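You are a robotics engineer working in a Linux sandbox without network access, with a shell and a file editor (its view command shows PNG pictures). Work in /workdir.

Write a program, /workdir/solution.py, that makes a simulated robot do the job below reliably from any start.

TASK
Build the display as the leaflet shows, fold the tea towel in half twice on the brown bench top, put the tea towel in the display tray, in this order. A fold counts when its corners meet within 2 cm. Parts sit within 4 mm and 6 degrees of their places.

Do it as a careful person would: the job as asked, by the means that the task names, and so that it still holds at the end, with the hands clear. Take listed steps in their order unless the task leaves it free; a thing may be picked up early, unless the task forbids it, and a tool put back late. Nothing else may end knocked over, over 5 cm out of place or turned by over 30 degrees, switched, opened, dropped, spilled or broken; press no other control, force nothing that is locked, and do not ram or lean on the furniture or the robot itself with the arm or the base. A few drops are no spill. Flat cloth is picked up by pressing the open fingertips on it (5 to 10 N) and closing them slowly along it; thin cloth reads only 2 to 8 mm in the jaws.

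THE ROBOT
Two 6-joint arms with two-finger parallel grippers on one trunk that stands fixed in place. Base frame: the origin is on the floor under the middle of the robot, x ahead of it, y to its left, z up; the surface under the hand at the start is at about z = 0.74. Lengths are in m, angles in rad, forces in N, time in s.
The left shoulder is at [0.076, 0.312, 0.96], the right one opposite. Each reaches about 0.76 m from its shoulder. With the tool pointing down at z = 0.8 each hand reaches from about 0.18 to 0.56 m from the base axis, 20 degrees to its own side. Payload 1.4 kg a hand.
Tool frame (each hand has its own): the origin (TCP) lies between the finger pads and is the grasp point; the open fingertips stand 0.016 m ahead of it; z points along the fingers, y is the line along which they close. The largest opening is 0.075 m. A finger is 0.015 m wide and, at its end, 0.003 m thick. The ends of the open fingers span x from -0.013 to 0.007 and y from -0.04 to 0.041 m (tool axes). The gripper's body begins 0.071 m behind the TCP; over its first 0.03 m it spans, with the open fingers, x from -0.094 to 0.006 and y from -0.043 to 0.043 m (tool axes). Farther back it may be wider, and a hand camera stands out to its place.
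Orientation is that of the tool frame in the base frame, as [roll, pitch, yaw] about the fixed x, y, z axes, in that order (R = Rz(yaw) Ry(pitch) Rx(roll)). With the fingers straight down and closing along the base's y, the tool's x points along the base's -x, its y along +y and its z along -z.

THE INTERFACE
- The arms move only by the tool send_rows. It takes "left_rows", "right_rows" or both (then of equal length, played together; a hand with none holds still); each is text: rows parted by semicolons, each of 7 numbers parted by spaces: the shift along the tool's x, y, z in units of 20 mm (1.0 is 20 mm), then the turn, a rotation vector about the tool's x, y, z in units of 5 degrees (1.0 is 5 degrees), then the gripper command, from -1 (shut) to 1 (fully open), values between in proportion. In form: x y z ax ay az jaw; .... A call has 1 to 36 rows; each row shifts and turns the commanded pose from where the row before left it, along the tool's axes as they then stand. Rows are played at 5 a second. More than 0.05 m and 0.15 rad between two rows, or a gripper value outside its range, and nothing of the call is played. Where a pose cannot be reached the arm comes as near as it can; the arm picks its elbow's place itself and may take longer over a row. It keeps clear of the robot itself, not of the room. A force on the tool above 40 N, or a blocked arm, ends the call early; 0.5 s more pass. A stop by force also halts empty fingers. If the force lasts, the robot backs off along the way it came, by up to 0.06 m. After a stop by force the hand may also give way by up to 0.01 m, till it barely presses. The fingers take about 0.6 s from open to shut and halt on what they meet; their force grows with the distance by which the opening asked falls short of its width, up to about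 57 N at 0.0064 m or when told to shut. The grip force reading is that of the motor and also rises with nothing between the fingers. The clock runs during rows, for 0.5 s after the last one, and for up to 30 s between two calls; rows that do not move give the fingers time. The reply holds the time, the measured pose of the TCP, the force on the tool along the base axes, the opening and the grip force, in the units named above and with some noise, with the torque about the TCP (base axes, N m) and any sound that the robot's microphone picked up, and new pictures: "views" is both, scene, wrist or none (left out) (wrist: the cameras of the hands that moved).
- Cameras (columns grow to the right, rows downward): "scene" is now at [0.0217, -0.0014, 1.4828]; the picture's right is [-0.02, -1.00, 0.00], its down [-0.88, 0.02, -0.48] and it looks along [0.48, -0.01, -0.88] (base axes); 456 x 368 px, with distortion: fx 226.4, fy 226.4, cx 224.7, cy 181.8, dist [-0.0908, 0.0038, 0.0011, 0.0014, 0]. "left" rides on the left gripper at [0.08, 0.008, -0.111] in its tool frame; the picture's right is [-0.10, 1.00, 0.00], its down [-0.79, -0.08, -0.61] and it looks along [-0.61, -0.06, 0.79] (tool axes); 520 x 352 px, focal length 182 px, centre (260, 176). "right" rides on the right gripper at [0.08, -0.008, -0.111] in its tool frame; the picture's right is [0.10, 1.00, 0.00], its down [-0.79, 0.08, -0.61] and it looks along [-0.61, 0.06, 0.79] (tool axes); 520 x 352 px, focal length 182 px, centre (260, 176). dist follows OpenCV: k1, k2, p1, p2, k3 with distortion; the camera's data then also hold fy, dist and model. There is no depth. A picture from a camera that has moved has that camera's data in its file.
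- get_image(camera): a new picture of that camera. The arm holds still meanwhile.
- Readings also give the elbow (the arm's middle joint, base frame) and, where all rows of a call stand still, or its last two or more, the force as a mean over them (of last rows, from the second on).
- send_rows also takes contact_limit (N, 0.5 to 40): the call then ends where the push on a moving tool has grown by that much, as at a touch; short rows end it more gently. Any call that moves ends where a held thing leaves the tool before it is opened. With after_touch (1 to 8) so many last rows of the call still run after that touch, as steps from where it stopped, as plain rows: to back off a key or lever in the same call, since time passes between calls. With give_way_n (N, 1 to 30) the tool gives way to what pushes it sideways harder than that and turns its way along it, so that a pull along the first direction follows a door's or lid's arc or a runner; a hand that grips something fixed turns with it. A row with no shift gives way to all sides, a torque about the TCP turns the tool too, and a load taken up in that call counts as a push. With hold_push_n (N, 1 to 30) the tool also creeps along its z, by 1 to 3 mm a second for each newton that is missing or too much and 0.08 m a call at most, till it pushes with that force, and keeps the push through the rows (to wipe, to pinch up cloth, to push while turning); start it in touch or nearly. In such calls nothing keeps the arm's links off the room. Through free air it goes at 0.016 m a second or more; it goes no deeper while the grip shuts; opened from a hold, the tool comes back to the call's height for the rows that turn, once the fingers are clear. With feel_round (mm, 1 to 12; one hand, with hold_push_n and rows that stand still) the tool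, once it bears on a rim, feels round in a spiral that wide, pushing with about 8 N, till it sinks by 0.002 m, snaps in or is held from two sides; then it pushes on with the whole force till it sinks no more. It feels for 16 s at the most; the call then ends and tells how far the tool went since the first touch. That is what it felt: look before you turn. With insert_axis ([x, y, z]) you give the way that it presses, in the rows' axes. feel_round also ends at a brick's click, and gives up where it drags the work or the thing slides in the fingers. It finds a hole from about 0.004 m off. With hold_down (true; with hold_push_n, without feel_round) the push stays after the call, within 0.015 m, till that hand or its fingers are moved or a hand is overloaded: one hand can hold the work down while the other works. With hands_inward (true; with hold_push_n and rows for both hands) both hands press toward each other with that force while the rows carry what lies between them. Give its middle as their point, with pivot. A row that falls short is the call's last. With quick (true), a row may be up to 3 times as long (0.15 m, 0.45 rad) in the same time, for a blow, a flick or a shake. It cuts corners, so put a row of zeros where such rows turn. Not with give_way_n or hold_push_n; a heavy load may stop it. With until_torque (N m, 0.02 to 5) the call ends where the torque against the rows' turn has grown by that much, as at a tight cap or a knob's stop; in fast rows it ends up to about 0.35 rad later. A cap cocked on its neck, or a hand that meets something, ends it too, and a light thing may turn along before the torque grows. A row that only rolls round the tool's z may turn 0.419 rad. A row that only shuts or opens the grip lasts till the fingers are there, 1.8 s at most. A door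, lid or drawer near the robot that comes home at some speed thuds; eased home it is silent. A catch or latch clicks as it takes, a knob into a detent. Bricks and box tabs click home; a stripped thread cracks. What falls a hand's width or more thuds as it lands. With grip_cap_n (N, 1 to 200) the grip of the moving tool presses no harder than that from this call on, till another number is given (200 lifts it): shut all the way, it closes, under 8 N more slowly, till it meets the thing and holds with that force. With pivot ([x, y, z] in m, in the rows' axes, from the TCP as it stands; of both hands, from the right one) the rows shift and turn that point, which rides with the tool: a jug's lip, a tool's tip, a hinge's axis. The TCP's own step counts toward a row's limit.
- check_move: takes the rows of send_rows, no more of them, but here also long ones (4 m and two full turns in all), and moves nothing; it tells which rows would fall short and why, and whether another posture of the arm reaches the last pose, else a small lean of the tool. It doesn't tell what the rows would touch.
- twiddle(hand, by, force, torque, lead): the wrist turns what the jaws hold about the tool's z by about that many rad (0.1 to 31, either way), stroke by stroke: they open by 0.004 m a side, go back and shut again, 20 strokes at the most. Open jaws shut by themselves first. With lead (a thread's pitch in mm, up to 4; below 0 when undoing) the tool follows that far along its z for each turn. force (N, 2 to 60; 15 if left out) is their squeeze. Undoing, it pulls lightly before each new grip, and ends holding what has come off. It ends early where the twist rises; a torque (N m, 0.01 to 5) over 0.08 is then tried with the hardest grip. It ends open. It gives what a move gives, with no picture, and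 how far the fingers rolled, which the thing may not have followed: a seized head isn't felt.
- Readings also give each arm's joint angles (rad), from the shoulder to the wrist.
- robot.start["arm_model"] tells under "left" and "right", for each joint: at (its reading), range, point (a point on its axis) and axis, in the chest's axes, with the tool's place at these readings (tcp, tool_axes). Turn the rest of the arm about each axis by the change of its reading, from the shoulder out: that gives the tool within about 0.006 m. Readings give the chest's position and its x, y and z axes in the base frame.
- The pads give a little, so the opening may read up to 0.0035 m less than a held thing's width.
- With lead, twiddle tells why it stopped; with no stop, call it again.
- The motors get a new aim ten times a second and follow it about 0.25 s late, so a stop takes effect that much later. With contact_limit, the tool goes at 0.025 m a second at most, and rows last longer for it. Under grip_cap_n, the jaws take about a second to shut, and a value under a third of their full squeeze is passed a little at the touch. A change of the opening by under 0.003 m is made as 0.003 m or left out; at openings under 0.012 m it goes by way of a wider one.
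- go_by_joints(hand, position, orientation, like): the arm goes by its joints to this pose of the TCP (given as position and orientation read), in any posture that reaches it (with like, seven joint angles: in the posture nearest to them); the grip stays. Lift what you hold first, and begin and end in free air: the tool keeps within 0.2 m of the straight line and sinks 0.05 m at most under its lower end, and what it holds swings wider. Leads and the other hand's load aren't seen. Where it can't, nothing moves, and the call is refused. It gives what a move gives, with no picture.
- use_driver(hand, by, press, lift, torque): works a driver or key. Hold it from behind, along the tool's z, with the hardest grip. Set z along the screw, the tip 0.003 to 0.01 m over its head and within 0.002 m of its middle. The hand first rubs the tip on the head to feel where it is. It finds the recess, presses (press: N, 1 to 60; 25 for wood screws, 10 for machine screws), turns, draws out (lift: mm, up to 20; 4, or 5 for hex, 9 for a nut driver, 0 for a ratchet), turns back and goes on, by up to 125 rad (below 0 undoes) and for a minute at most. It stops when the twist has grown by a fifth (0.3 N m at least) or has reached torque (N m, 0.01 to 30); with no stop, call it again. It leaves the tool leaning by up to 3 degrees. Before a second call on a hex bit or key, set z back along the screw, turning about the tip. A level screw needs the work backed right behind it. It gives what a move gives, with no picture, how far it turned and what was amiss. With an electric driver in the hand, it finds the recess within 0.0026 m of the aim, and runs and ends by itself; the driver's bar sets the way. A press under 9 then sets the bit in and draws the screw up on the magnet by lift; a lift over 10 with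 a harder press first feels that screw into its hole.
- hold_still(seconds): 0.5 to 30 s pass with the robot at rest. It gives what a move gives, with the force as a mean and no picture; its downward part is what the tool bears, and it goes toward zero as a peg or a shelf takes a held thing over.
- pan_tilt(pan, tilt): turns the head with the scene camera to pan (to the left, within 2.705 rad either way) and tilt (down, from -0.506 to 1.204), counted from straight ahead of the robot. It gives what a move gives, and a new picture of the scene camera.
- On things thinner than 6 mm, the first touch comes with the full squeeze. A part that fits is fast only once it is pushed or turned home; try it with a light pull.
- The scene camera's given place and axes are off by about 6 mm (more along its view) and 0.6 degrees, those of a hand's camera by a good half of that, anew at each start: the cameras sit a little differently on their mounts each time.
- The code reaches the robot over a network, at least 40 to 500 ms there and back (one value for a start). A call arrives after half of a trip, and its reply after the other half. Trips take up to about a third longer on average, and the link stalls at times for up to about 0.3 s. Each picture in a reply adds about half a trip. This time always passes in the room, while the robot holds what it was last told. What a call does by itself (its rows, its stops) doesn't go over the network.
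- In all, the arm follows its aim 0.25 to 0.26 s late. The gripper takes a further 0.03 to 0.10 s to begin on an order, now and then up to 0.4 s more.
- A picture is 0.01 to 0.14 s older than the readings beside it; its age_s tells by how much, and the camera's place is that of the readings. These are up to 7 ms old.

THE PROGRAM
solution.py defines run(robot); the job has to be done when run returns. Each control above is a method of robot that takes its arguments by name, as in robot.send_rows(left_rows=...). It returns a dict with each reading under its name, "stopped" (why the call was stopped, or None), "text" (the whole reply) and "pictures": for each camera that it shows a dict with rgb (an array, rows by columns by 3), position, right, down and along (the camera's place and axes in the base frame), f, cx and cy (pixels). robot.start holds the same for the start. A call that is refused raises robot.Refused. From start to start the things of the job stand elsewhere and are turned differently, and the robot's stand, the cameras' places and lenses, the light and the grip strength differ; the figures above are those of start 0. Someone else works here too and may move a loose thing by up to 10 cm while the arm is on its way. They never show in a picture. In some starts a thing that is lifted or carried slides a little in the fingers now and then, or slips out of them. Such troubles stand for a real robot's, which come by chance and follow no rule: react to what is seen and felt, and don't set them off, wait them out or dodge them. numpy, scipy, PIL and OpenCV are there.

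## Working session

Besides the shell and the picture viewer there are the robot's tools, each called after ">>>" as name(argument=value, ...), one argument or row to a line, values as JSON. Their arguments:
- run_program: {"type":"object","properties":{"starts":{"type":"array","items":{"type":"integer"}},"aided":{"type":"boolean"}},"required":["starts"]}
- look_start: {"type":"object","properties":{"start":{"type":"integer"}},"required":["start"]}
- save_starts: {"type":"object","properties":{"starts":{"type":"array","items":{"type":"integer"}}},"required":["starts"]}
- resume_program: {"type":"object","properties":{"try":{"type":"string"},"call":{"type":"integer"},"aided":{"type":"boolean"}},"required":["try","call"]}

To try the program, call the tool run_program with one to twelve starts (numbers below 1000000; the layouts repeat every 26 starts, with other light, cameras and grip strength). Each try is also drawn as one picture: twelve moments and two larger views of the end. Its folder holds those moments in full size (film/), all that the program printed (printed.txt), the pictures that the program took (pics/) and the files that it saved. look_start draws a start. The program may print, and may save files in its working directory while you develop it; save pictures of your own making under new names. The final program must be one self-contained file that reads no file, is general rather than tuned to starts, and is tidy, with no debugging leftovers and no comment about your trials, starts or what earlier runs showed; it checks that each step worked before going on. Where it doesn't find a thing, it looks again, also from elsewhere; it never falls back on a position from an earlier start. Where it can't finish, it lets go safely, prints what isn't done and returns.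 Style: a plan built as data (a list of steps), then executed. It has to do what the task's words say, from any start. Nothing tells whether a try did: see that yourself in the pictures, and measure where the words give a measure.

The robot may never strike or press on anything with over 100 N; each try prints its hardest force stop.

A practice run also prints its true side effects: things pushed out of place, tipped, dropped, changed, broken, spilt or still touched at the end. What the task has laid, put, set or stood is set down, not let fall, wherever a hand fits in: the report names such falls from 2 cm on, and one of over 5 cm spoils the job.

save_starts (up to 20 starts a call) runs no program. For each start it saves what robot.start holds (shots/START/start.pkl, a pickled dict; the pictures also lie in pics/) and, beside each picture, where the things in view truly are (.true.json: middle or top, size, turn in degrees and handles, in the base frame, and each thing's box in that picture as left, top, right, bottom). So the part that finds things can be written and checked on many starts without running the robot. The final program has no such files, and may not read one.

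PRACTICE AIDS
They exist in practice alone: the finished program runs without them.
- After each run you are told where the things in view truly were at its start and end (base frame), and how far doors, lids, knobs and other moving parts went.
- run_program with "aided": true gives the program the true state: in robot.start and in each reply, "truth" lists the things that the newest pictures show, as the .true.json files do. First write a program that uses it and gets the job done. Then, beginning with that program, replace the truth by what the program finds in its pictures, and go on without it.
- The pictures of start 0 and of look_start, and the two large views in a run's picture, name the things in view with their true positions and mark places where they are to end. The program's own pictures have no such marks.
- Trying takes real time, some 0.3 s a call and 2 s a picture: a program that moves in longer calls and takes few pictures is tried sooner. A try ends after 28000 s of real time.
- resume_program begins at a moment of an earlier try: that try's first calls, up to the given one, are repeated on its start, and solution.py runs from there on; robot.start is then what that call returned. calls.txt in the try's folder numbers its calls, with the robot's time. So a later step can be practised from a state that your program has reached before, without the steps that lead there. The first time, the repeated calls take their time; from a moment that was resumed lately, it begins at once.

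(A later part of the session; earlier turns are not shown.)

```bash
cd /workdir && wc -l src/*.py exp/*.py && cat src/o_towel.py
```

```text
   137 src/a_kin.py
    96 src/c_solid.py
   110 src/d_view.py
   125 src/e_belief.py
    89 src/f_shapes.py
   113 src/g_match.py
   213 src/h_rig.py
   272 src/i_world.py
   141 src/j_moves.py
   111 src/k_survey.py
    57 src/l_grasps.py
   136 src/m_hands.py
   285 src/n_display.py
   243 src/o_towel.py
    33 src/z_main.py
   102 exp/cal.py
    17 exp/cal3.py
    38 exp/cloth1.py
    19 exp/dev.py
    48 exp/dev2.py
    12 exp/e1.py
    21 exp/e2.py
    35 exp/e3.py
    26 exp/e4.py
    28 exp/e5.py
    30 exp/e6.py
    16 exp/e7.py
    28 exp/e8.py
    87 exp/harness.py
    12 exp/ins.py
    16 exp/ins2.py
    21 exp/ins3.py
    13 exp/ins4.py
    15 exp/ins5.py
    26 exp/ins6.py
     9 exp/stiff.py
  2780 total


TIPS = np.array([0, 0, 0.017])
PAR = dict(opening=0.06, force=8.0, lean=0.6, sweep=0.05, rows=12, inset=0.018, off=0.004, drag=5.0, apart=0.13, pull=0.002, carry=0.05, inset2=0.028, inset3=0.024, force2=8.0, upright=1.5, opening2=0.075, pace=0.005, clear=0.04, swing=0.6, bias=0.0)
TILTS = (0, -0.2, 0.15, -0.4, 0.3, 0.45, 0.58, 0.68, 0.75)


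def touch_pose(along, heading, tilt):
    """A tool pose with the fingertips on the y axis of a frame on the bench."""
    return pose([0, along, 0.001 + 0.005 * abs(np.sin(tilt))], tool_axes(heading, tilt)) @ pose(-TIPS)


def footprint(T, size, height=0.01):
    return [(box(*size, 0, height), T)]


class Lay:
    """Lifting the towel by a crease and laying it down behind that; a crease's frame has its y along it."""

    def __init__(self, towel, goal, folds):
        self.goal, self.doubling = goal, folds < 2
        turns = [rz(np.pi * (k + 0.5 * (folds > 0))) for k in (0, 1)]
        self.turn = pose(R=min(turns, key=lambda turn: (towel.T[:3, :3] @ turn)[0, 0]))
        self.loose = round(self.turn[0, 1])
        across, self.width = np.abs(self.turn[:2, :2] @ towel.size)
        self.opening = PAR["opening2" if folds else "opening"] if self.doubling else PAR["carry"]
        self.off = 0.0 if self.doubling else across / 2 - self.opening / 2 - PAR["off"]
        self.depth = across / 2 + self.off
        self.lean, self.sweep, self.clear = (PAR["lean"], PAR["sweep"], PAR["clear"]) if self.doubling else (0.0, 0.015, 0.045)
        self.crease = towel.T @ self.turn @ pose([self.off, 0, 0])
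        self.ends = {end: self.width / 2 for end in (1, -1)}
        for points in towel.seen:
            x, y, _ = apply(inv(self.crease), points).T
            near = y[(np.abs(x) < 0.04) & (np.abs(y) > 0.35 * self.width)]
            if len(near) > 4:
                self.ends[np.sign(near[0])] = np.median(np.abs(near))

    @property
    def result(self):
        return Outline(self.goal @ pose([-self.depth / 2, 0, 0]) @ inv(self.turn), np.abs(self.turn[:2, :2] @ (self.depth, self.width)))

    @property
    def ground(self):
        """The part of the bench that the cloth passes over as it is laid."""
        return footprint(self.goal @ pose([-(self.depth + self.sweep - 0.02) / 2, 0, 0]), (self.depth + self.sweep, self.width), 0.15)

    def legs(self):
        length, lean, start = self.depth - self.opening / 2, ry(PAR["swing"]), self.crease
        run = length + self.sweep
        stops = [(start, 0.008), (shifted(start, UP * 0.03), 0.014), (start @ pose(UP * (length + self.clear), lean), 0.02),
                 (self.goal @ pose([-run, 0, length + self.clear], lean), 0.012),
                 (self.goal @ pose([0.02 - run, 0, length + 0.012], lean), 0.012),
                 (self.goal @ pose([0.055 - length, 0, length - 0.03], lean), 0.012),
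                 (self.goal @ pose([-0.03, 0, 0.05], lean), 0.012),
                 (self.goal @ pose([0, 0, 0.004 + 0.02 * self.lean], ry(self.lean)), 0)]
        return [line(A, B, stride, 0.08) for (A, stride), (B, _) in zip(stops, stops[1:])]

    def frames(self):
        return [self.crease] + [S for leg in self.legs() for S in leg[::-5][::-1]]


class Folder(Builder):
    """Folds the towel by lifting it along its middle and laying it down to one side."""

    folds = 0

    def view_towel(self):
        for side in SIDE:
            self.park(side)
        if not self.world.find_towel(self.world.picture("scene")):
            raise Trouble("the towel is not to be seen")

    def touches(self, frames, ends, headings, width):
        """How both hands best follow these frames: their poses there. `ends` gives, for each end of y, how far out
        the fingertips go and what a tilt costs."""
        way, choices = np.sign(frames[0][1, 1] + frames[-1][1, 1]), []
        tall = [s for thing in self.world.things if thing is not self.world.tray for s in thing.solids] + BEAM
        for side, s in SIDE.items():
            arm, rated, (out, cost) = self.arm[side], [], ends[-s * way]
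            for G, tilt in [(touch_pose(-s * way * out, s * way * heading, tilt), tilt) for heading in headings for tilt in TILTS]:
                poses = [shifted(frames[0] @ G, UP * 0.05), drawn_back(frames[-1] @ G, 0.05)] + [S @ G for S in frames]
                if all(arm.ease(T) > 0.08 * self.care for T in poses):
                    rated.append((min(0.3, *map(arm.ease, poses)) - cost * abs(tilt), G, poses))
            choices.append(rated)

        @cache
        def clear(k, j):
            side, poses = list(SIDE)[k], choices[k][j][2]
            return all(self.fits(side, T, tall, 0.02, 0, width=width)
                       and self.fits(side, T, self.world.tray.solids + BENCH, 0.004, 0, width=width / 3) for T in poses)

        for (i, left), (j, right) in sorted(product(*map(enumerate, choices)), key=lambda pair: -pair[0][1][0] - pair[1][1][0]):
            arms = ([arm.solids(arm.solve(T), width) for arm, T in zip(self.arm.values(), pair)] for pair in zip(left[2], right[2]))
            if all(clearance(*pair) > 0.012 + 0.012 * self.care for pair in arms) and clear(0, i) and clear(1, j):
                return {"left": left[1], "right": right[1]}
        return None

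    def best_of(self, options, what):
        """The first of the options, in order of cost, for which a way is found."""
        options = sorted(options, key=lambda option: option[0])
        for self.care in (1.0, 0.4):
            for _, plan, *arguments in options:
                found = plan(*arguments)
                if found:
                    return (*arguments, found)
        raise Trouble(f"no way to {what}")

    def others(self, *left_out):
        return [s for thing in self.world.things if thing not in left_out for s in thing.solids]

    def plan_lay(self, lay):
        if lay.off or clearance(lay.ground, self.others()) > 0.02 * self.care:
            insets = {0: (PAR["inset"], 0.3), 1: (PAR["inset2"], PAR["upright"]), -1: (PAR["inset3"], 0.2)}
            ends = {end: (lay.ends[end] - insets[end * lay.loose][0], insets[end * lay.loose][1]) for end in (1, -1)}
            return self.touches(lay.frames(), ends, [np.pi / 2], lay.opening)

    def hover(self, frame, touches, width):
        self.rig.set_jaws({side: width for side in SIDE})
        for side, G in touches.items():
            self.go(side, shifted(frame @ G, UP * 0.05))

    def centre_crease(self, lay, touches):
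        """Moves a crease onto the towel's middle line, along which a stripe has its edge."""
        marks, stripe = [], self.world.stripes @ lay.turn[:2, 0] * STRIPE / 2
        for side, G in touches.items():
            y = apply(G, TIPS)[1]
            seen = self.world.stripe(self.world.picture(side), lay.crease @ pose([0, y * 0.85, 0]))
            if seen is not None:
                marks.append(((seen - stripe + CHECK / 2) % CHECK - CHECK / 2, y * 0.85))
        if len(marks) == 2:
            slope, shift = np.polyfit(*np.array(marks).T[::-1], 1)
            lay.crease = lay.crease @ pose([shift - PAR["bias"] * lay.loose ** 2, 0, 0], rz(-slope))

    def come_down(self, poses):
        above = {side: shifted(T, UP * 0.015) for side, T in poses.items()}
        self.rig.follow({side: line(self.arm[side].tool, T, 0.012) for side, T in above.items()})
        self.rig.settle(above, 0.001, 3)
        self.rig.follow({side: [shifted(T, UP * z) for z in (0.01, 0.006, 0.003)] for side, T in poses.items()}, free=False)

    def bear_down(self, paths, force):
        self.rig.track({side: [self.arm[side].pressing(T, apply(T, TIPS), -UP * force * min(1, (k + 1) / 3))
                               for k, T in enumerate(poses)] for side, poses in paths.items()}, free=False)

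    def lift_off(self):
        self.rig.follow({side: line(arm.tool, drawn_back(arm.tool, 0.05), 0.01) for side, arm in self.arm.items()}, free=False)

    def pinch(self, poses, opening):
        """Presses the open fingertips on the towel and shuts them slowly."""
        for _ in range(5):
            self.bear_down({side: [T] * 3 for side, T in poses.items()}, PAR["force2" if self.folds else "force"])
            self.note("down")
            if self.rig.set_jaws({side: 0.0 for side in SIDE}, 1 + int(max(arm.width for arm in self.arm.values()) / PAR["pace"])):
                break
            for arm in self.arm.values():
                arm.jaw, arm.aim_known = jaw_for(arm.width - 0.002), True
        self.note("shut")
        if min(arm.width for arm in self.arm.values()) < 0.001:
            self.rig.set_jaws({side: opening for side in SIDE}, 6)
            self.lift_off()
            raise Trouble("the fingers have not caught the towel")

    def lay(self, lay, touches):
        self.hover(lay.crease, touches, lay.opening)
        if lay.doubling:
            self.centre_crease(lay, touches)
        self.lay_now = lay
        poses = {side: lay.crease @ G for side, G in touches.items()}
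        grips = {side: shifted(G, Y_AXIS * PAR["pull"] * np.sign(G[1, 3])) for side, G in touches.items()}
        self.come_down(poses)
        self.pinch(poses, lay.opening)
        for k, leg in enumerate(lay.legs()):
            self.rig.follow({side: [S @ G for S in leg] for side, G in grips.items()}, free=False)
            self.note(k)
        self.rig.set_jaws({side: 0.024 if lay.lean else lay.opening for side in SIDE}, 4)
        self.note("open")
        self.lift_off()
        self.world.towel, self.folds = lay.result, self.folds + 1
        self.note("off")

    def note(self, tag):
        pass

    def fold(self, y):
        """Doubles the towel across the side that points more nearly away from the robot, and lays it about y."""
        self.view_towel()
        towel, near = self.world.towel, max(0.27, self.world.front + 0.03)
        options = [(dx + 2 * abs(dy) + 0.1 * abs(yaw), self.plan_lay, Lay(towel, pose([near + dx, y + dy, BENCH_Z], rz(np.pi + yaw)), self.folds))
                   for dx in (0, 0.03, 0.06, 0.1) for dy in (0, -0.04, 0.04, -0.08, 0.08) for yaw in (0, -0.25, 0.25)]
        self.lay(*self.best_of(options, "fold the towel"))

    def plan_turn(self, goal):
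        towel = self.world.towel
        frames = [towel.T] + line(towel.T, goal, 0.05, 0.25)
        if all(clearance(footprint(T, towel.size), self.others()) > 0.015 * self.care for T in frames[1:]):
            return self.touches(frames, dict.fromkeys((1, -1), (PAR["apart"], 0.3)), np.radians(np.arange(0, 360, 45)), 0.0)

    def turn_towel(self):
        """Slides the doubled towel round under the fingertips, so that both hands can reach its middle."""
        self.view_towel()
        towel, front = self.world.towel, self.world.front
        options = []
        for yaw, x, y in product(np.radians([-90, -72, 72, 90]), max(0.33, front + 0.15) + np.arange(5) * 0.025, (-0.08, -0.04, 0, 0.04, 0.08)):
            goal = pose([x, y, BENCH_Z], rz(yaw))
            overhang = max(0, front - Outline(goal, towel.size).corners[:, 0].min())
            options.append((2 * overhang + gap(towel.T, goal) @ np.array([0.5, 0.1]) + 2 * abs(y) + 4 * max(0, x - 0.43),
                            self.plan_turn, goal))
        goal, touches = self.best_of(options, "turn the towel")
        self.hover(towel.T, touches, 0.0)
        self.come_down({side: towel.T @ G for side, G in touches.items()})
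        frames = [towel.T] * 3 + line(towel.T, goal, 0.012, 0.07) + [goal]
        self.bear_down({side: [S @ G for S in frames] for side, G in touches.items()}, PAR["drag"])
        self.world.towel = Outline(goal, towel.size)
        self.note("turned")
        self.lift_off()

    def stow_lay(self, towel, tray):
        return Lay(towel, tray @ pose([0, -0.105, 0.005], rz(-np.pi / 2)), 2)

    def plan_stow(self, T):
        tray, towel = self.world.tray, self.world.towel
        before, tray.local = tray.local, T
        display = [s for thing in self.world.things if tray in (thing, thing.parent) for s in thing.solids]
        standing = [s for thing in (self.world.leaflet, self.world.block) for s in thing.solids]
        found = clearance(display, standing + footprint(towel.T, towel.size)) > 0.012 and self.plan_lay(self.stow_lay(towel, T))
        tray.local = before
        return found

    def fetch_tray(self):
        """Brings the tray beside the folded towel, with the display on its far side."""
        self.view_towel()
        edge, near = self.world.towel.corners[:, 1].min(), max(0.36, self.world.front + 0.15)
        options = [(abs(dx - 0.02) + 2 * abs(dy - 0.015) + 0.1 * abs(yaw), self.plan_stow,
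                    pose([near + dx, edge - 0.135 - dy, BENCH_Z], rz(yaw - np.pi / 2)))
                   for dx, dy, yaw in product((0, 0.02, 0.04, 0.06), (0, 0.015, 0.04), (-0.3, -0.15, 0, 0.15, 0.3))]
        self.move_tray(self.best_of(options, "set the tray beside the towel")[0])

    def stow_towel(self):
        self.view_towel()
        self.locate(self.world.tray)
        self.lay(*self.best_of([(0, self.plan_lay, self.stow_lay(self.world.towel, self.world.tray.T))], "lay the towel in the tray"))

    def waiting_place(self):
        return pose([max(0.36, self.world.front + 0.18), self.world.towel.corners[:, 1].min() - 0.27, BENCH_Z], rz(-np.pi / 2))
```

```bash
cd /workdir && cat t40.py && cat exp/cloth1.py && cat src/z_main.py && ls runs | tail -20
```

```text
from ov import *
os.environ['RAW']='1'
ims=[]
for r in sys.argv[1:]:
    L=[e for e in load(r) if e['notes'] and isinstance(e['notes'][-1],tuple) and e['notes'][-1][0]>=1]
    k=max(i for i,e in enumerate(L) if e['notes'][-1][1]=='down' and e['cam']=='left' and (i<2 or L[i-1]['notes'][-1][1]!='down'));L=L[k:]
    for e in L:
        f,tag,cr,go=e['notes'][-1];F=inv(cr if tag in ('down','shut',0,1) else go)
        t=[t for t in e['truth'] if t['name']=='tea towel'][0]
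        if e['cam']=='left' and tag in ('down','shut',1,2,4,5,6,'off'): print(r[4:],'%5s'%tag,*[(apply(F@T,TIPS)*1000).round().astype(int) for h,(T,w) in e['tools'].items()],'|',*(apply(F,t['own_corners'])*1000).astype(int))
    pick=lambda tag,cam:[e for e in L if e['notes'][-1][1]==tag and e['cam']==cam][0]
    ims+=[draw(pick(t,c),0.95,(120,100,400,310)) for t,c in (('down','right'),('shut','right'),('shut','left'),(2,'left'),(5,'left'),(6,'left'))]
cv2.imwrite('v/a.png',grid(ims,6,1))
def towel_truth():
    t=[t for t in DEV['spy'].truth if t['name']=='tea towel']
    return (np.array(t[0]['own_corners']),t[0]) if t else (None,None)
def report(job,tag):
    for s in SIDE: job.park(s)
    v=job.world.picture('scene')
    if tag!='T': job.world.find_towel(v)
    C,t=towel_truth();o=job.world.towel
    d=lambda a,b:'(%d,%d)'%tuple((C[a]-C[b])[:2]*1000)
    worst=max(np.linalg.norm(C[a]-C[b]) for a,b in (((0,1),(3,2)) if tag in ('F1','R') else product(range(4),range(4))))
    print(' ',DEV['spy'].n,tag,'W%d'%(worst*1000),d(0,1),d(3,2),*([d(0,3),d(1,2)] if tag in('F2','T') else []),'top %d'%(t['top_z']*1000-740),(o.size*1000).round().astype(int))
    return worst
def note(job,tag):
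    if tag in ('shut',2): print('  ',*['%.1f'%(a.width*1000) for a in job.arm.values()],end='')
    if job.folds and tag!='turned' or tag in ('down','shut'):
        for h in SIDE if tag in ('down','shut',0,2,6) else ['left']:
            job.world.picture(h);DEV['extra']=None;DEV['notes'].append((job.folds,tag,job.lay_now.crease,job.lay_now.goal))
Job.note=note
def experiment(job):
    n=int(re.findall(r'start(\d+)',os.getcwd())[0]);V=CONFIG.get('par',[{}]);V=V[n//26%len(V)];PAR.update(V);print(V)
    try: towel_steps(job)
    finally: look_away(job)
def look_away(job):
    job.rig.robot.pan_tilt(pan=2.6,tilt=-0.5)
def towel_steps(job):
    plan=make_plan(job)
    for k,(name,f,*a) in enumerate(plan):
        if 4<=k<=9 or k<DEV['step']: continue
        DEV['step']=k;dev_save()
        for more in range(3):
            try: f(*a);break
            except Trouble as e:
                print(' ',k,e)
                if 'caught' not in str(e): return
        else: return
        tag={11:'F1',12:'R',13:'F2',15:'T'}.get(k)
        if tag and tag!='R' and report(job,tag)>0.04: return
    dev_save()


def make_plan(job):
    world = job.world
    tray, sign = world.tray, world.sign
    holes = [Socket(tray, (x, RAIL_Y, RAIL_Z), POST_DEPTH) for x in (HOLE_X, -HOLE_X)]
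    return [
        ("calibrate the hand cameras", job.calibrate_cameras),
        ("find the things", job.survey),
        ("calibrate the left arm", job.calibrate_arm, "left"),
        ("calibrate the right arm", job.calibrate_arm, "right"),
        ("set the tray up for building", lambda: job.move_tray(job.building_place())),
        ("fit the label", job.fit, world.label, Socket(tray, (0, RAIL_Y, RAIL_Z), LABEL_DEPTH)),
        ("fit the first post", job.fit, world.posts[0], holes[0]),
        ("fit the second post", job.fit, world.posts[1], holes[1]),
        ("fit the sign", job.fit, sign, Socket(tray, (0, RAIL_Y, RAIL_Z - POST_DEPTH + 0.11), SIGN_DEPTH)),
        ("fit the hoop", job.fit, world.hoop, Socket(sign, (0, 0, 0.05), HOOP_DEPTH)),
        ("slide the tray aside", lambda: job.move_tray(job.waiting_place())),
        ("fold the towel once", lambda: job.fold(world.towel.middle[1])),
        ("turn the towel", job.turn_towel),
        ("fold the towel again", job.fold, 0.14),
        ("fetch the tray", job.fetch_tray),
        ("lay the towel in the tray", job.stow_towel),
    ]


Job = Folder


def carry_out(job, entry):
    name, action, *arguments = entry
    action(*arguments)
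    return True
031_start2
031_start28
031_start54
031_start80
032_start106
032_start132
032_start158
032_start184
032_start2
032_start28
032_start54
032_start80
033_start0
033_start104
033_start130
033_start156
033_start182
033_start26
033_start52
033_start78
```

```bash
cd /workdir && python3 t40.py 033_start52 033_start78 033_start156
```

```text
start52  down [ -2 -60   4] [ 1 54  5] | [-231  -88    1] [-226  -92    7] [231 -47   2] [227 -49   1]
start52  down [  0 -60   3] [-1 50  5] | [-198  -85    1] [-190  -89    7] [192 -48   2] [196 -46   1]
start52  shut [  0 -60   3] [-1 49  5] | [-198  -85    1] [-190  -89    7] [192 -48   2] [196 -46   1]
start52     1 [  3 -60 235] [  4  50 241] | [  9 -40  27] [-14 -56  46] [ 31 -22  29] [ 28 -16  23]
start52     2 [-242  -58  229] [-240   51  241] | [-219  -33   25] [-248  -51   42] [-205  -18   26] [-205  -14   20]
start52     4 [-136  -58  164] [-134   50  165] | [-226  -53    1] [-206  -71    1] [-170  -30    1] [-190  -23    1]
start52     5 [-26 -59  49] [-24  50  58] | [-205  -49   27] [-187  -66   27] [-162  -28    1] [-201  -21    1]
start52     6 [  0 -59  18] [ 4 50 26] | [-202  -49   27] [-185  -65   28] [-162  -28    1] [-198  -21    1]
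start52   off [ 27 -77  58] [26 91 51] | [-202  -52    1] [-187  -67    5] [-180  -27    1] [-202  -20    1]
start78  down [  5 -61   3] [ 6 60 -1] | [-231  -84    1] [-227  -89    7] [230 -46   2] [224 -48   1]
start78  down [  3 -61   2] [ 6 56 -1] | [-227  -80    1] [-221  -85    7] [219 -53   2] [215 -55   1]
start78  shut [ -2 -62   1] [ 1 50  1] | [-209  -75    1] [-191  -83    6] [195 -47   2] [193 -50   1]
start78     1 [  6 -58 231] [  9  49 228] | [ -2 -48  20] [-17 -64  44] [ 21 -33  20] [ 20 -27  17]
start78     2 [-238  -58  226] [-234   49  225] | [-233  -46   14] [-251  -62   38] [-213  -31   15] [-214  -23   11]
start78     4 [-133  -57  161] [-126   49  151] | [-224  -55    1] [-210  -70    4] [-206  -25    1] [-216  -15    1]
start78     5 [-22 -58  46] [-18  51  49] | [-213  -54    1] [-200  -67    5] [-197  -25    1] [-207  -14    1]
start78     6 [  0 -58  18] [ 7 49 24] | [-203  -54    1] [-189  -68    5] [-188  -25    1] [-197  -14    1]
start78   off [ 27 -77  57] [ 32 100  32] | [-165  -46    1] [-148  -56    5] [-153  -14    1] [-165   -5    1]
start156  down [  2 -55   4] [ 1 60  6] | [231  84   1] [227  88   7] [-230   55    3] [-225   56    1]
start156  shut [ -2 -52   3] [ 6 60  6] | [204  62   1] [195  67   6] [-194   59    2] [-195   54    1]
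start156     1 [  1 -50 237] [  2  60 236] | [ 1 50 22] [40 64 45] [-41  12  36] [-31  -1  28]
start156     2 [-246  -52  238] [-245   57  240] | [-248   49   25] [-214   63   46] [-293    9   40] [-284   -2   31]
start156     4 [-141  -51  167] [-139   60  168] | [-219   46    1] [-181   65    1] [-228   16    2] [-227    5    1]
start156     5 [-30 -50  53] [-26  59  55] | [-213   47    1] [-178   64    1] [-219   18    4] [-220    5    1]
start156     6 [  1 -50  21] [ 6 60 20] | [-199   55    1] [-172   67    1] [-199   32    4] [-204   19    2]
start156   off [ 31 -70  59] [25 92 55] | [-200   54    1] [-173   67    1] [-200   32    4] [-204   18    2]
```

View /workdir/v/a.png

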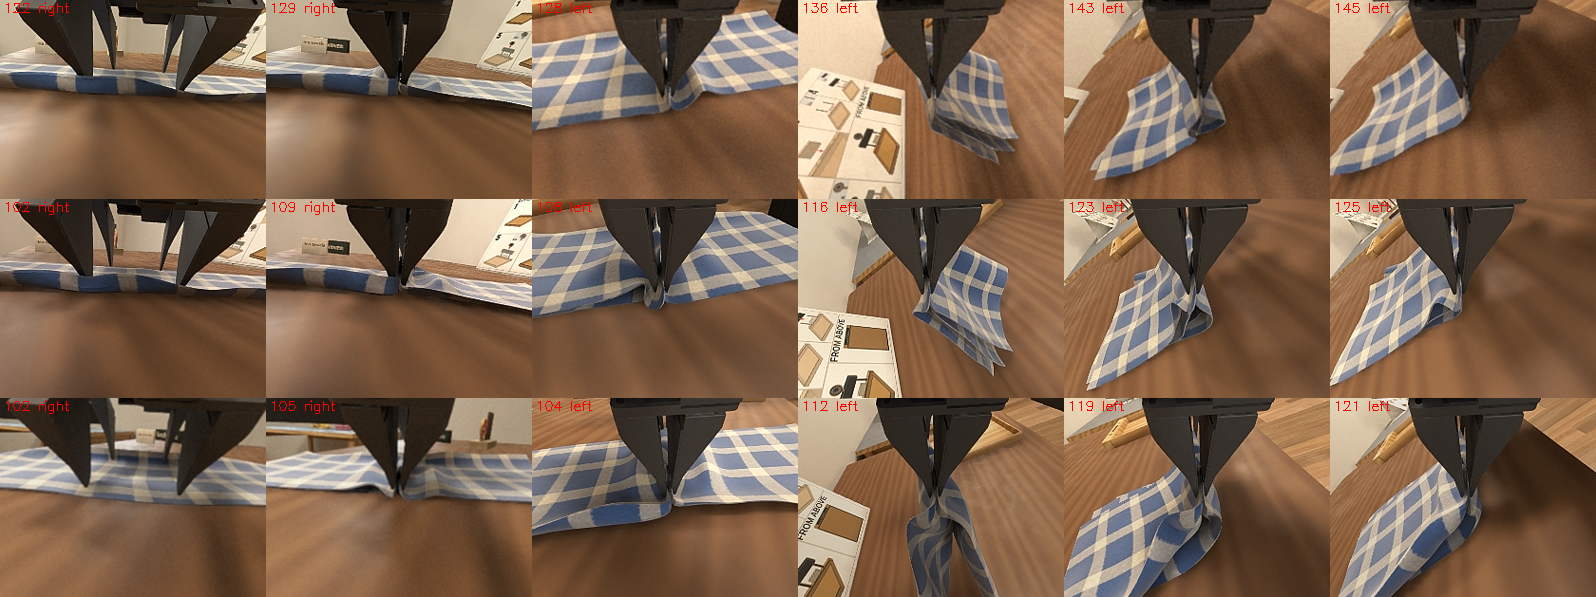

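```bash
cd /workdir && cat src/h_rig.py src/j_moves.py
```

```text
OPENING = 0.075
DEAD_BAND = np.radians([[-0.53, -1.45, -0.9, -0.9, -0.7, -0.7], [0.5, 1.2, 0.6, 0.7, 0.6, 0.65]])
BACKLASH = np.radians([0.16, 0, 0, 0, 0, 0])
STIFFNESS = np.array([80.0, 80, 80, 15, 10, 10])
SLACK = spread(1.5, 0.35)


class Trouble(Exception):
    """A step did not work out."""


def jaw_for(width):
    return float(np.clip(2 * width / OPENING - 1, -1, 1))


def motor_pose(reply, side):
    return pose(reply[side + "_position"], Rotation.from_euler("xyz", reply[side + "_orientation"]).as_matrix())


def joint_readings(reply, side):
    """The six joint angles, taken from the tool's pose where that gives them more finely."""
    q = np.delete(np.array(reply[side + "_joint angles"], float), 2)
    finer = ik(side, motor_pose(reply, side))
    return finer if finer is not None and np.abs(finer - q).max() < 0.004 else q


class Arm:
    """One arm: what its motors report, the aim that it was last given, and its calibrated frames."""

    def __init__(self, side, belief, start):
        self.side, self.belief = side, belief
        self.joints = Joints(belief, side, joint_readings(start, side))
        self.hand = Frame(belief, self.joints, pose(), SLACK)
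        mount = inv(motor_pose(start, side)) @ stated_pose(start["pictures"][side])
        self.camera = Frame(belief, self.hand, mount, spread(3.0, 0.4))
        self.aim, self.aim_known, self.jaw, self.holding = self.q, True, 1.0, 0.0
        self.band, self.way, self.turned = DEAD_BAND.copy(), np.zeros(6), self.q
        self.read(start)

    @property
    def q(self):
        return self.joints.q

    @property
    def tool(self):
        return self.hand.T

    def read(self, reply):
        """Takes new readings; the farther the arm has gone, the less is known of its slack."""
        motors = joint_readings(reply, self.side)
        q = self.turned = np.clip(self.turned, motors - BACKLASH, motors + BACKLASH)
        gone = np.linalg.norm(q - self.q)
        if gone > 0.003:
            keep = np.exp(-gone / 0.7)
            self.hand.local = blend(pose(), self.hand.local, keep)
            self.belief.forget(self.hand, SLACK * (1.02 - keep ** 2), keep)
        self.joints.q = q
        self.width = reply[self.side + "_gripper_width"]
        self.force = np.array(reply[self.side + "_contact_force"])

    def solve(self, T):
        """The motor readings at which the tool truly stands at T, or None."""
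        q = ik(self.side, inv(self.joints.parent.T) @ T @ inv(self.hand.local))
        return None if q is None else q - self.joints.local

    def need(self, T):
        """The motor readings for a pose, or for one a little nearer where the arm is too short."""
        for nearer in np.arange(0, 0.025, 0.002):
            q = self.solve(shifted(T, unit(arm_base(self.side) - T[:3, 3]) * nearer))
            if q is not None:
                return q
        raise Trouble(f"the {self.side} arm cannot reach {T[:3, 3].round(3)}")

    def pressing(self, T, point, force):
        """The joint angles to aim at, so that the tool, held up at T by a touch at a point, presses with this force."""
        q, local = self.need(T), apply(inv(T), point)
        levers = np.array([apply(self.tool_at(q + turn), local) - apply(self.tool_at(q), local) for turn in np.eye(6) * 1e-5])
        return q + levers @ force / 1e-5 / STIFFNESS

    def ease(self, T):
        """How far (rad) the arm stays from its limits and from full stretch with the tool at T."""
        q = self.solve(T)
        if q is None:
            return -1.0
        return min((q - Q_LOW).min(), (Q_HIGH - q).min(), 0.5 * (q[2] - FORE_BEND - 0.15))

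    def comfort(self, T):
        """Rates a pose: higher away from the limits and with a straighter wrist."""
        ease = self.ease(T)
        return ease if ease < 0 else min(ease, 0.35) - 0.05 * np.abs(self.solve(T)[4:] - (np.pi / 2, 0)).sum()

    def tool_at(self, q):
        return self.joints.parent.T @ fk(self.side, q + self.joints.local) @ self.hand.local

    def solids(self, q, width):
        """The hand's and the links' solids at these joint angles; the upper arm comes last."""
        base = self.joints.parent.T
        return (hand_solids(self.side, self.tool_at(q), width)
                + [(s, base @ T) for s, T in link_solids(self.side, q + self.joints.local)])

    def aims_for(self, qs):
        """Aims that lead each joint by its friction band, so that the arm itself follows qs."""
        aims, here, self.way = [], self.q, np.zeros(6)
        idle = np.radians(0.12)
        lead = np.clip(self.aim - self.q, self.band[0] + idle, self.band[1] - idle)
        for q in qs:
            going = np.abs(q - here) > np.radians(0.07)
            way = np.where(going, np.sign(q - here), self.way)
            self.way, self.turned = way, np.where(way != self.way, here, self.turned)
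            here = np.where(going, q, here)
            aims.append(here + np.where(self.way == 0, lead, np.where(self.way > 0, self.band[1], self.band[0])))
        return aims

    def learn(self):
        """After a move through free air, the lead of each joint that was to move shows its band's edge."""
        for edge, way in enumerate((-1, 1)):
            change = np.where(self.way == way, self.aim - self.q - self.band[edge], 0)
            self.band[edge] += change
            self.band[1 - edge] += 0.4 * change
        self.band = np.clip(self.band, DEAD_BAND - np.radians(0.9), DEAD_BAND + np.radians(0.9))


class Rig:
    """Both arms and the calls that move them."""

    def __init__(self, robot, belief):
        self.robot = robot
        self.arm = {side: Arm(side, belief, robot.start) for side in SIDE}
        self.stopped, self.text = None, ""

    def take(self, reply):
        for arm in self.arm.values():
            arm.read(reply)
        self.stopped, self.text = reply["stopped"], reply["text"]
        return reply

    def rows_for(self, aims, jaws):
        """Joint aims and jaw commands, cut into steps that the robot accepts."""
        count = max(len(a) for a in aims.values())
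        tracks, rows = {}, {side: [] for side in aims}
        for side, a in aims.items():
            arm = self.arm[side]
            j = list(jaws.get(side, [arm.jaw]))
            tracks[side] = [np.r_[arm.aim, arm.jaw]] + [np.r_[a[min(k, len(a) - 1)], j[min(k, len(j) - 1)]]
                                                        for k in range(count)]
        for k in range(count):
            gaps = [gap(fk(side, t[k]), fk(side, t[k + 1])) for side, t in tracks.items()]
            parts = 1 + int(max(max(d / 0.042, a / 0.13) for d, a in gaps))
            for side, t in tracks.items():
                rows[side] += list(np.linspace(t[k], t[k + 1], parts + 1)[1:])
        return rows

    def play(self, aims, jaws=None, **options):
        """Sends joint aims, one list per arm. Returns whether all of them were played."""
        rows = self.rows_for(aims, jaws or {})
        for first in range(0, len(rows[next(iter(rows))]), 36):
            text = {}
            for side in rows:
                poses = [fk(side, self.arm[side].aim)] + [fk(side, row) for row in rows[side][first:first + 36]]
                lines = []
                for A, B, row in zip(poses, poses[1:], rows[side][first:]):
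                    D = inv(A) @ B
                    numbers = [*(D[:3, 3] / 0.02), *(rotvec(D[:3, :3]) / np.radians(5)), np.clip(row[6], -1, 1)]
                    lines.append(" ".join(f"{v:.5f}" for v in numbers))
                text[side + "_rows"] = "; ".join(lines)
            self.take(self.robot.send_rows(**text, **options))
            for side in rows:
                arm, last = self.arm[side], rows[side][first:first + 36][-1]
                arm.aim, arm.jaw = last[:6], last[6]
                if self.stopped or "hold_push_n" in options:
                    arm.aim, arm.aim_known = arm.q, False
            if self.stopped:
                return False
        return True

    def resync(self, side):
        """Gives the arm its own place as its aim, after a call that left the aim unknown."""
        arm = self.arm[side]
        q, M = arm.q, fk(side, arm.q)
        angles = Rotation.from_matrix(M[:3, :3]).as_euler("xyz")
        self.take(self.robot.go_by_joints(hand=side, position=M[:3, 3].tolist(), orientation=angles.tolist(),
                                          like=np.insert(q, 2, 0.0).tolist()))
        arm.aim, arm.aim_known, arm.band = q, True, DEAD_BAND.copy()

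    def track(self, paths, jaws=None, free=True, **options):
        """Moves the arms through lists of joint angles; `free` says that they touch nothing."""
        aims = {side: self.arm[side].aims_for(qs) for side, qs in paths.items()}
        done = self.play({side: a + a[-1:] for side, a in aims.items()}, jaws, **options)
        if done and free:
            for side in paths:
                self.arm[side].learn()
        return done

    def follow(self, paths, **options):
        """Moves the tools through lists of poses."""
        return self.track({side: [self.arm[side].need(T) for T in poses] for side, poses in paths.items()}, **options)

    def move(self, side, T, stride=0.02, turn=0.1, **options):
        return self.follow({side: line(self.arm[side].tool, T, stride, turn)}, **options)

    def settle(self, goals, within=0.001, tries=4):
        """Corrects small misses of the tools in free air."""
        for _ in range(tries):
            off = {side: [T] for side, T in goals.items() if np.dot(gap(self.arm[side].tool, T), (1, 0.06)) > within}
            if not off:
                return
            self.follow(off)

    def set_jaws(self, widths, rows=1, rest=3, **options):
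        jaws = {s: np.linspace(self.arm[s].jaw, jaw_for(w), rows + 1)[1:] for s, w in widths.items()}
        return self.play({s: [self.arm[s].aim] * (rows + rest) for s in widths}, jaws, **options)


OTHER = {"left": "right", "right": "left"}
SIGHT = np.array([-np.sin(0.26), 0, np.cos(0.26)])
EYE = np.array([0.08, 0, -0.111])


def viewpoint(target, distance, heading, tilt, aside=0.0):
    """The tool pose at which the hand's camera sees a target just past the fingers, or to one side of them."""
    R = tool_axes(heading, tilt)
    return pose(target - R @ SIGHT * distance, rz(aside) @ R) @ pose(-EYE)


def drawn_back(T, distance):
    return T @ pose([0, 0, -distance])


def grow_trees(start, goal, passable):
    """Joint angles that lead from start to goal, found by growing a tree from each end; or None."""
    rng, trees = np.random.default_rng(0), [[[start]], [[goal]]]
    low = np.maximum(np.minimum(start, goal) - 0.8, Q_LOW + (0.05, 0.05, 0.45, 0.05, 0.05, 0.05))
    high = np.minimum(np.maximum(start, goal) + 0.8, Q_HIGH - 0.05)

    def nearest(tree, q):
        return min(tree, key=lambda branch: np.linalg.norm((branch[-1] - q) * (3, 3, 2, 1, 1, 0.7)))

    for k in range(500):
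        aim = rng.uniform(low, high)
        branch = nearest(trees[k % 2], aim)
        q = branch[-1] + (aim - branch[-1]) * rng.uniform(0.05, 0.5)
        if passable(branch[-1], q):
            trees[k % 2].append(branch + [q])
            other = nearest(trees[1 - k % 2], q)
            if passable(q, other[-1]):
                way, stops = (branch + [q] + other[::-1])[::1 - 2 * (k % 2)], [start]
                while len(way) > 1:
                    way = way[next((j for j in range(len(way) - 1, 1, -1) if passable(way[0], way[j])), 1):]
                    stops.append(way[0])
                return stops
    return None


class Mover:
    """Moves the arms through the room without touching what is known to be there."""

    def __init__(self, world):
        self.world, self.rig, self.arm = world, world.rig, world.arm
        self.care = 1.0

    def held(self, side):
        return [thing for thing in self.world.things if thing.parent is self.arm[side].hand]

    def obstacles(self, side, ignore=(), other_arm=True):
        other, held = self.arm[OTHER[side]], self.held(side)
        things = [s for thing in self.world.things if thing not in ignore and thing not in held for s in thing.solids]
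        return things + BENCH + BEAM + (other.solids(other.q, other.width) if other_arm else [])

    def room(self, side, q, obstacles, width=None, enough=0.03, load=True):
        """The least distance of the arm, and what it holds, from the obstacles at these joint angles."""
        arm = self.arm[side]
        solids = arm.solids(q, arm.width if width is None else width)
        held = [s for thing in self.held(side) if load for s in placed(thing.shape.solids, arm.tool_at(q) @ thing.local)]
        return min(clearance(solids[:-1] + held, obstacles, enough), clearance(solids[:-3] + held, solids[-1:], enough))

    def fits(self, side, T, obstacles, margin, ease=0.1, **options):
        """Whether a pose keeps its margins to obstacles and limits; both shrink with `care` when a plan is hard to find."""
        arm, margin = self.arm[side], max(margin * self.care, 0.0005)
        return arm.ease(T) > ease * self.care and self.room(side, arm.solve(T), obstacles, enough=margin, **options) >= margin

    def within_reach(self, side, T):
        """The pose, drawn in toward the shoulder as far as needed."""
        inward = unit((arm_base(side) - T[:3, 3]) * (1, 1, 0))
        for _ in range(20):
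            if self.arm[side].ease(T) > 0.1:
                break
            T = shifted(T, inward * 0.015)
        return T

    def route(self, side, T):
        """A clear way to a pose, as joint angles, or None."""
        arm, obstacles = self.arm[side], self.obstacles(side)
        ends, poses = [arm.q, arm.need(T)], [arm.tool, T]
        rooms = [self.room(side, q, obstacles) for q in ends]

        def steps(a, b):
            count = 1 + int(max(gap(arm.tool_at(a), arm.tool_at(b))[0] / 0.025, np.abs(b - a).max() / 0.1))
            return list(np.linspace(a, b, count + 1)[1:])

        def clear(q):
            away = [np.dot(gap(arm.tool_at(q), P), (1, 0.05)) for P in poses]
            need = min(margin, *(room - 0.003 + 12 * margin * d for room, d in zip(rooms, away)))
            return self.room(side, q, obstacles, enough=max(need, 0.001)) >= need

        def passable(a, b):
            path = steps(a, b)
            return all(clear(q) for q in path[3::4] + path[1::4] + path[::2])

        for margin in (0.025, 0.012):
            stops = None
            for lifts in ((), (0.04, 0.04), (0.1, 0.03), (0.03, 0.1), (0.1, 0.1), (0.17, 0.17)):
                detour = [self.within_reach(side, shifted(P, UP * lift)) for P, lift in zip(poses, lifts)]
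                if all(arm.ease(P) > 0.02 for P in detour):
                    way = [ends[0], *map(arm.solve, detour), ends[1]]
                    if all(map(passable, way, way[1:])):
                        stops = way
                        break
            stops = stops or grow_trees(*ends, passable)
            if stops:
                return [q for a, b in zip(stops, stops[1:]) for q in steps(a, b)]
        return None

    def go(self, side, T):
        """Goes to a pose through free air."""
        if not self.arm[side].aim_known:
            self.rig.resync(side)
        path = self.route(side, T)
        if path is None:
            raise Trouble(f"no clear way for the {side} arm")
        before = path[-2] if len(path) > 1 else self.arm[side].q
        path[-1:] = [before + (path[-1] - before) * share for share in (0.6, 0.9, 1.0)]
        if not self.rig.track({side: path}):
            raise Trouble(f"the {side} arm was stopped: {self.rig.stopped}")

    def park(self, side):
        """Takes a hand out to its own side, clear of the head's view."""
        self.go(side, pose([0.36, -0.56 * SIDE[side], 1.1], tool_axes(-0.35 * SIDE[side], 1.3)))

    def make_way(self, side, place):
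        """Parks a hand that is near a place where the other one is to work."""
        if np.linalg.norm((self.arm[side].tool[:3, 3] - place)[:2]) < 0.35:
            self.park(side)

    def viewpoints(self, side, target, wishes, more_obstacles=()):
        """Clear poses near the wished (distance, heading from the shoulder's, tilt) that look at a target."""
        outward, obstacles = heading_of(target - arm_base(side)), self.obstacles(side) + list(more_obstacles)
        for distance, heading, tilt in wishes:
            for more in (0, 0.04, 0.08, 0.14):
                T = self.within_reach(side, viewpoint(target, distance + more, outward + heading, tilt + more))
                if self.fits(side, T, obstacles, 0.03):
                    yield T
                    break
```

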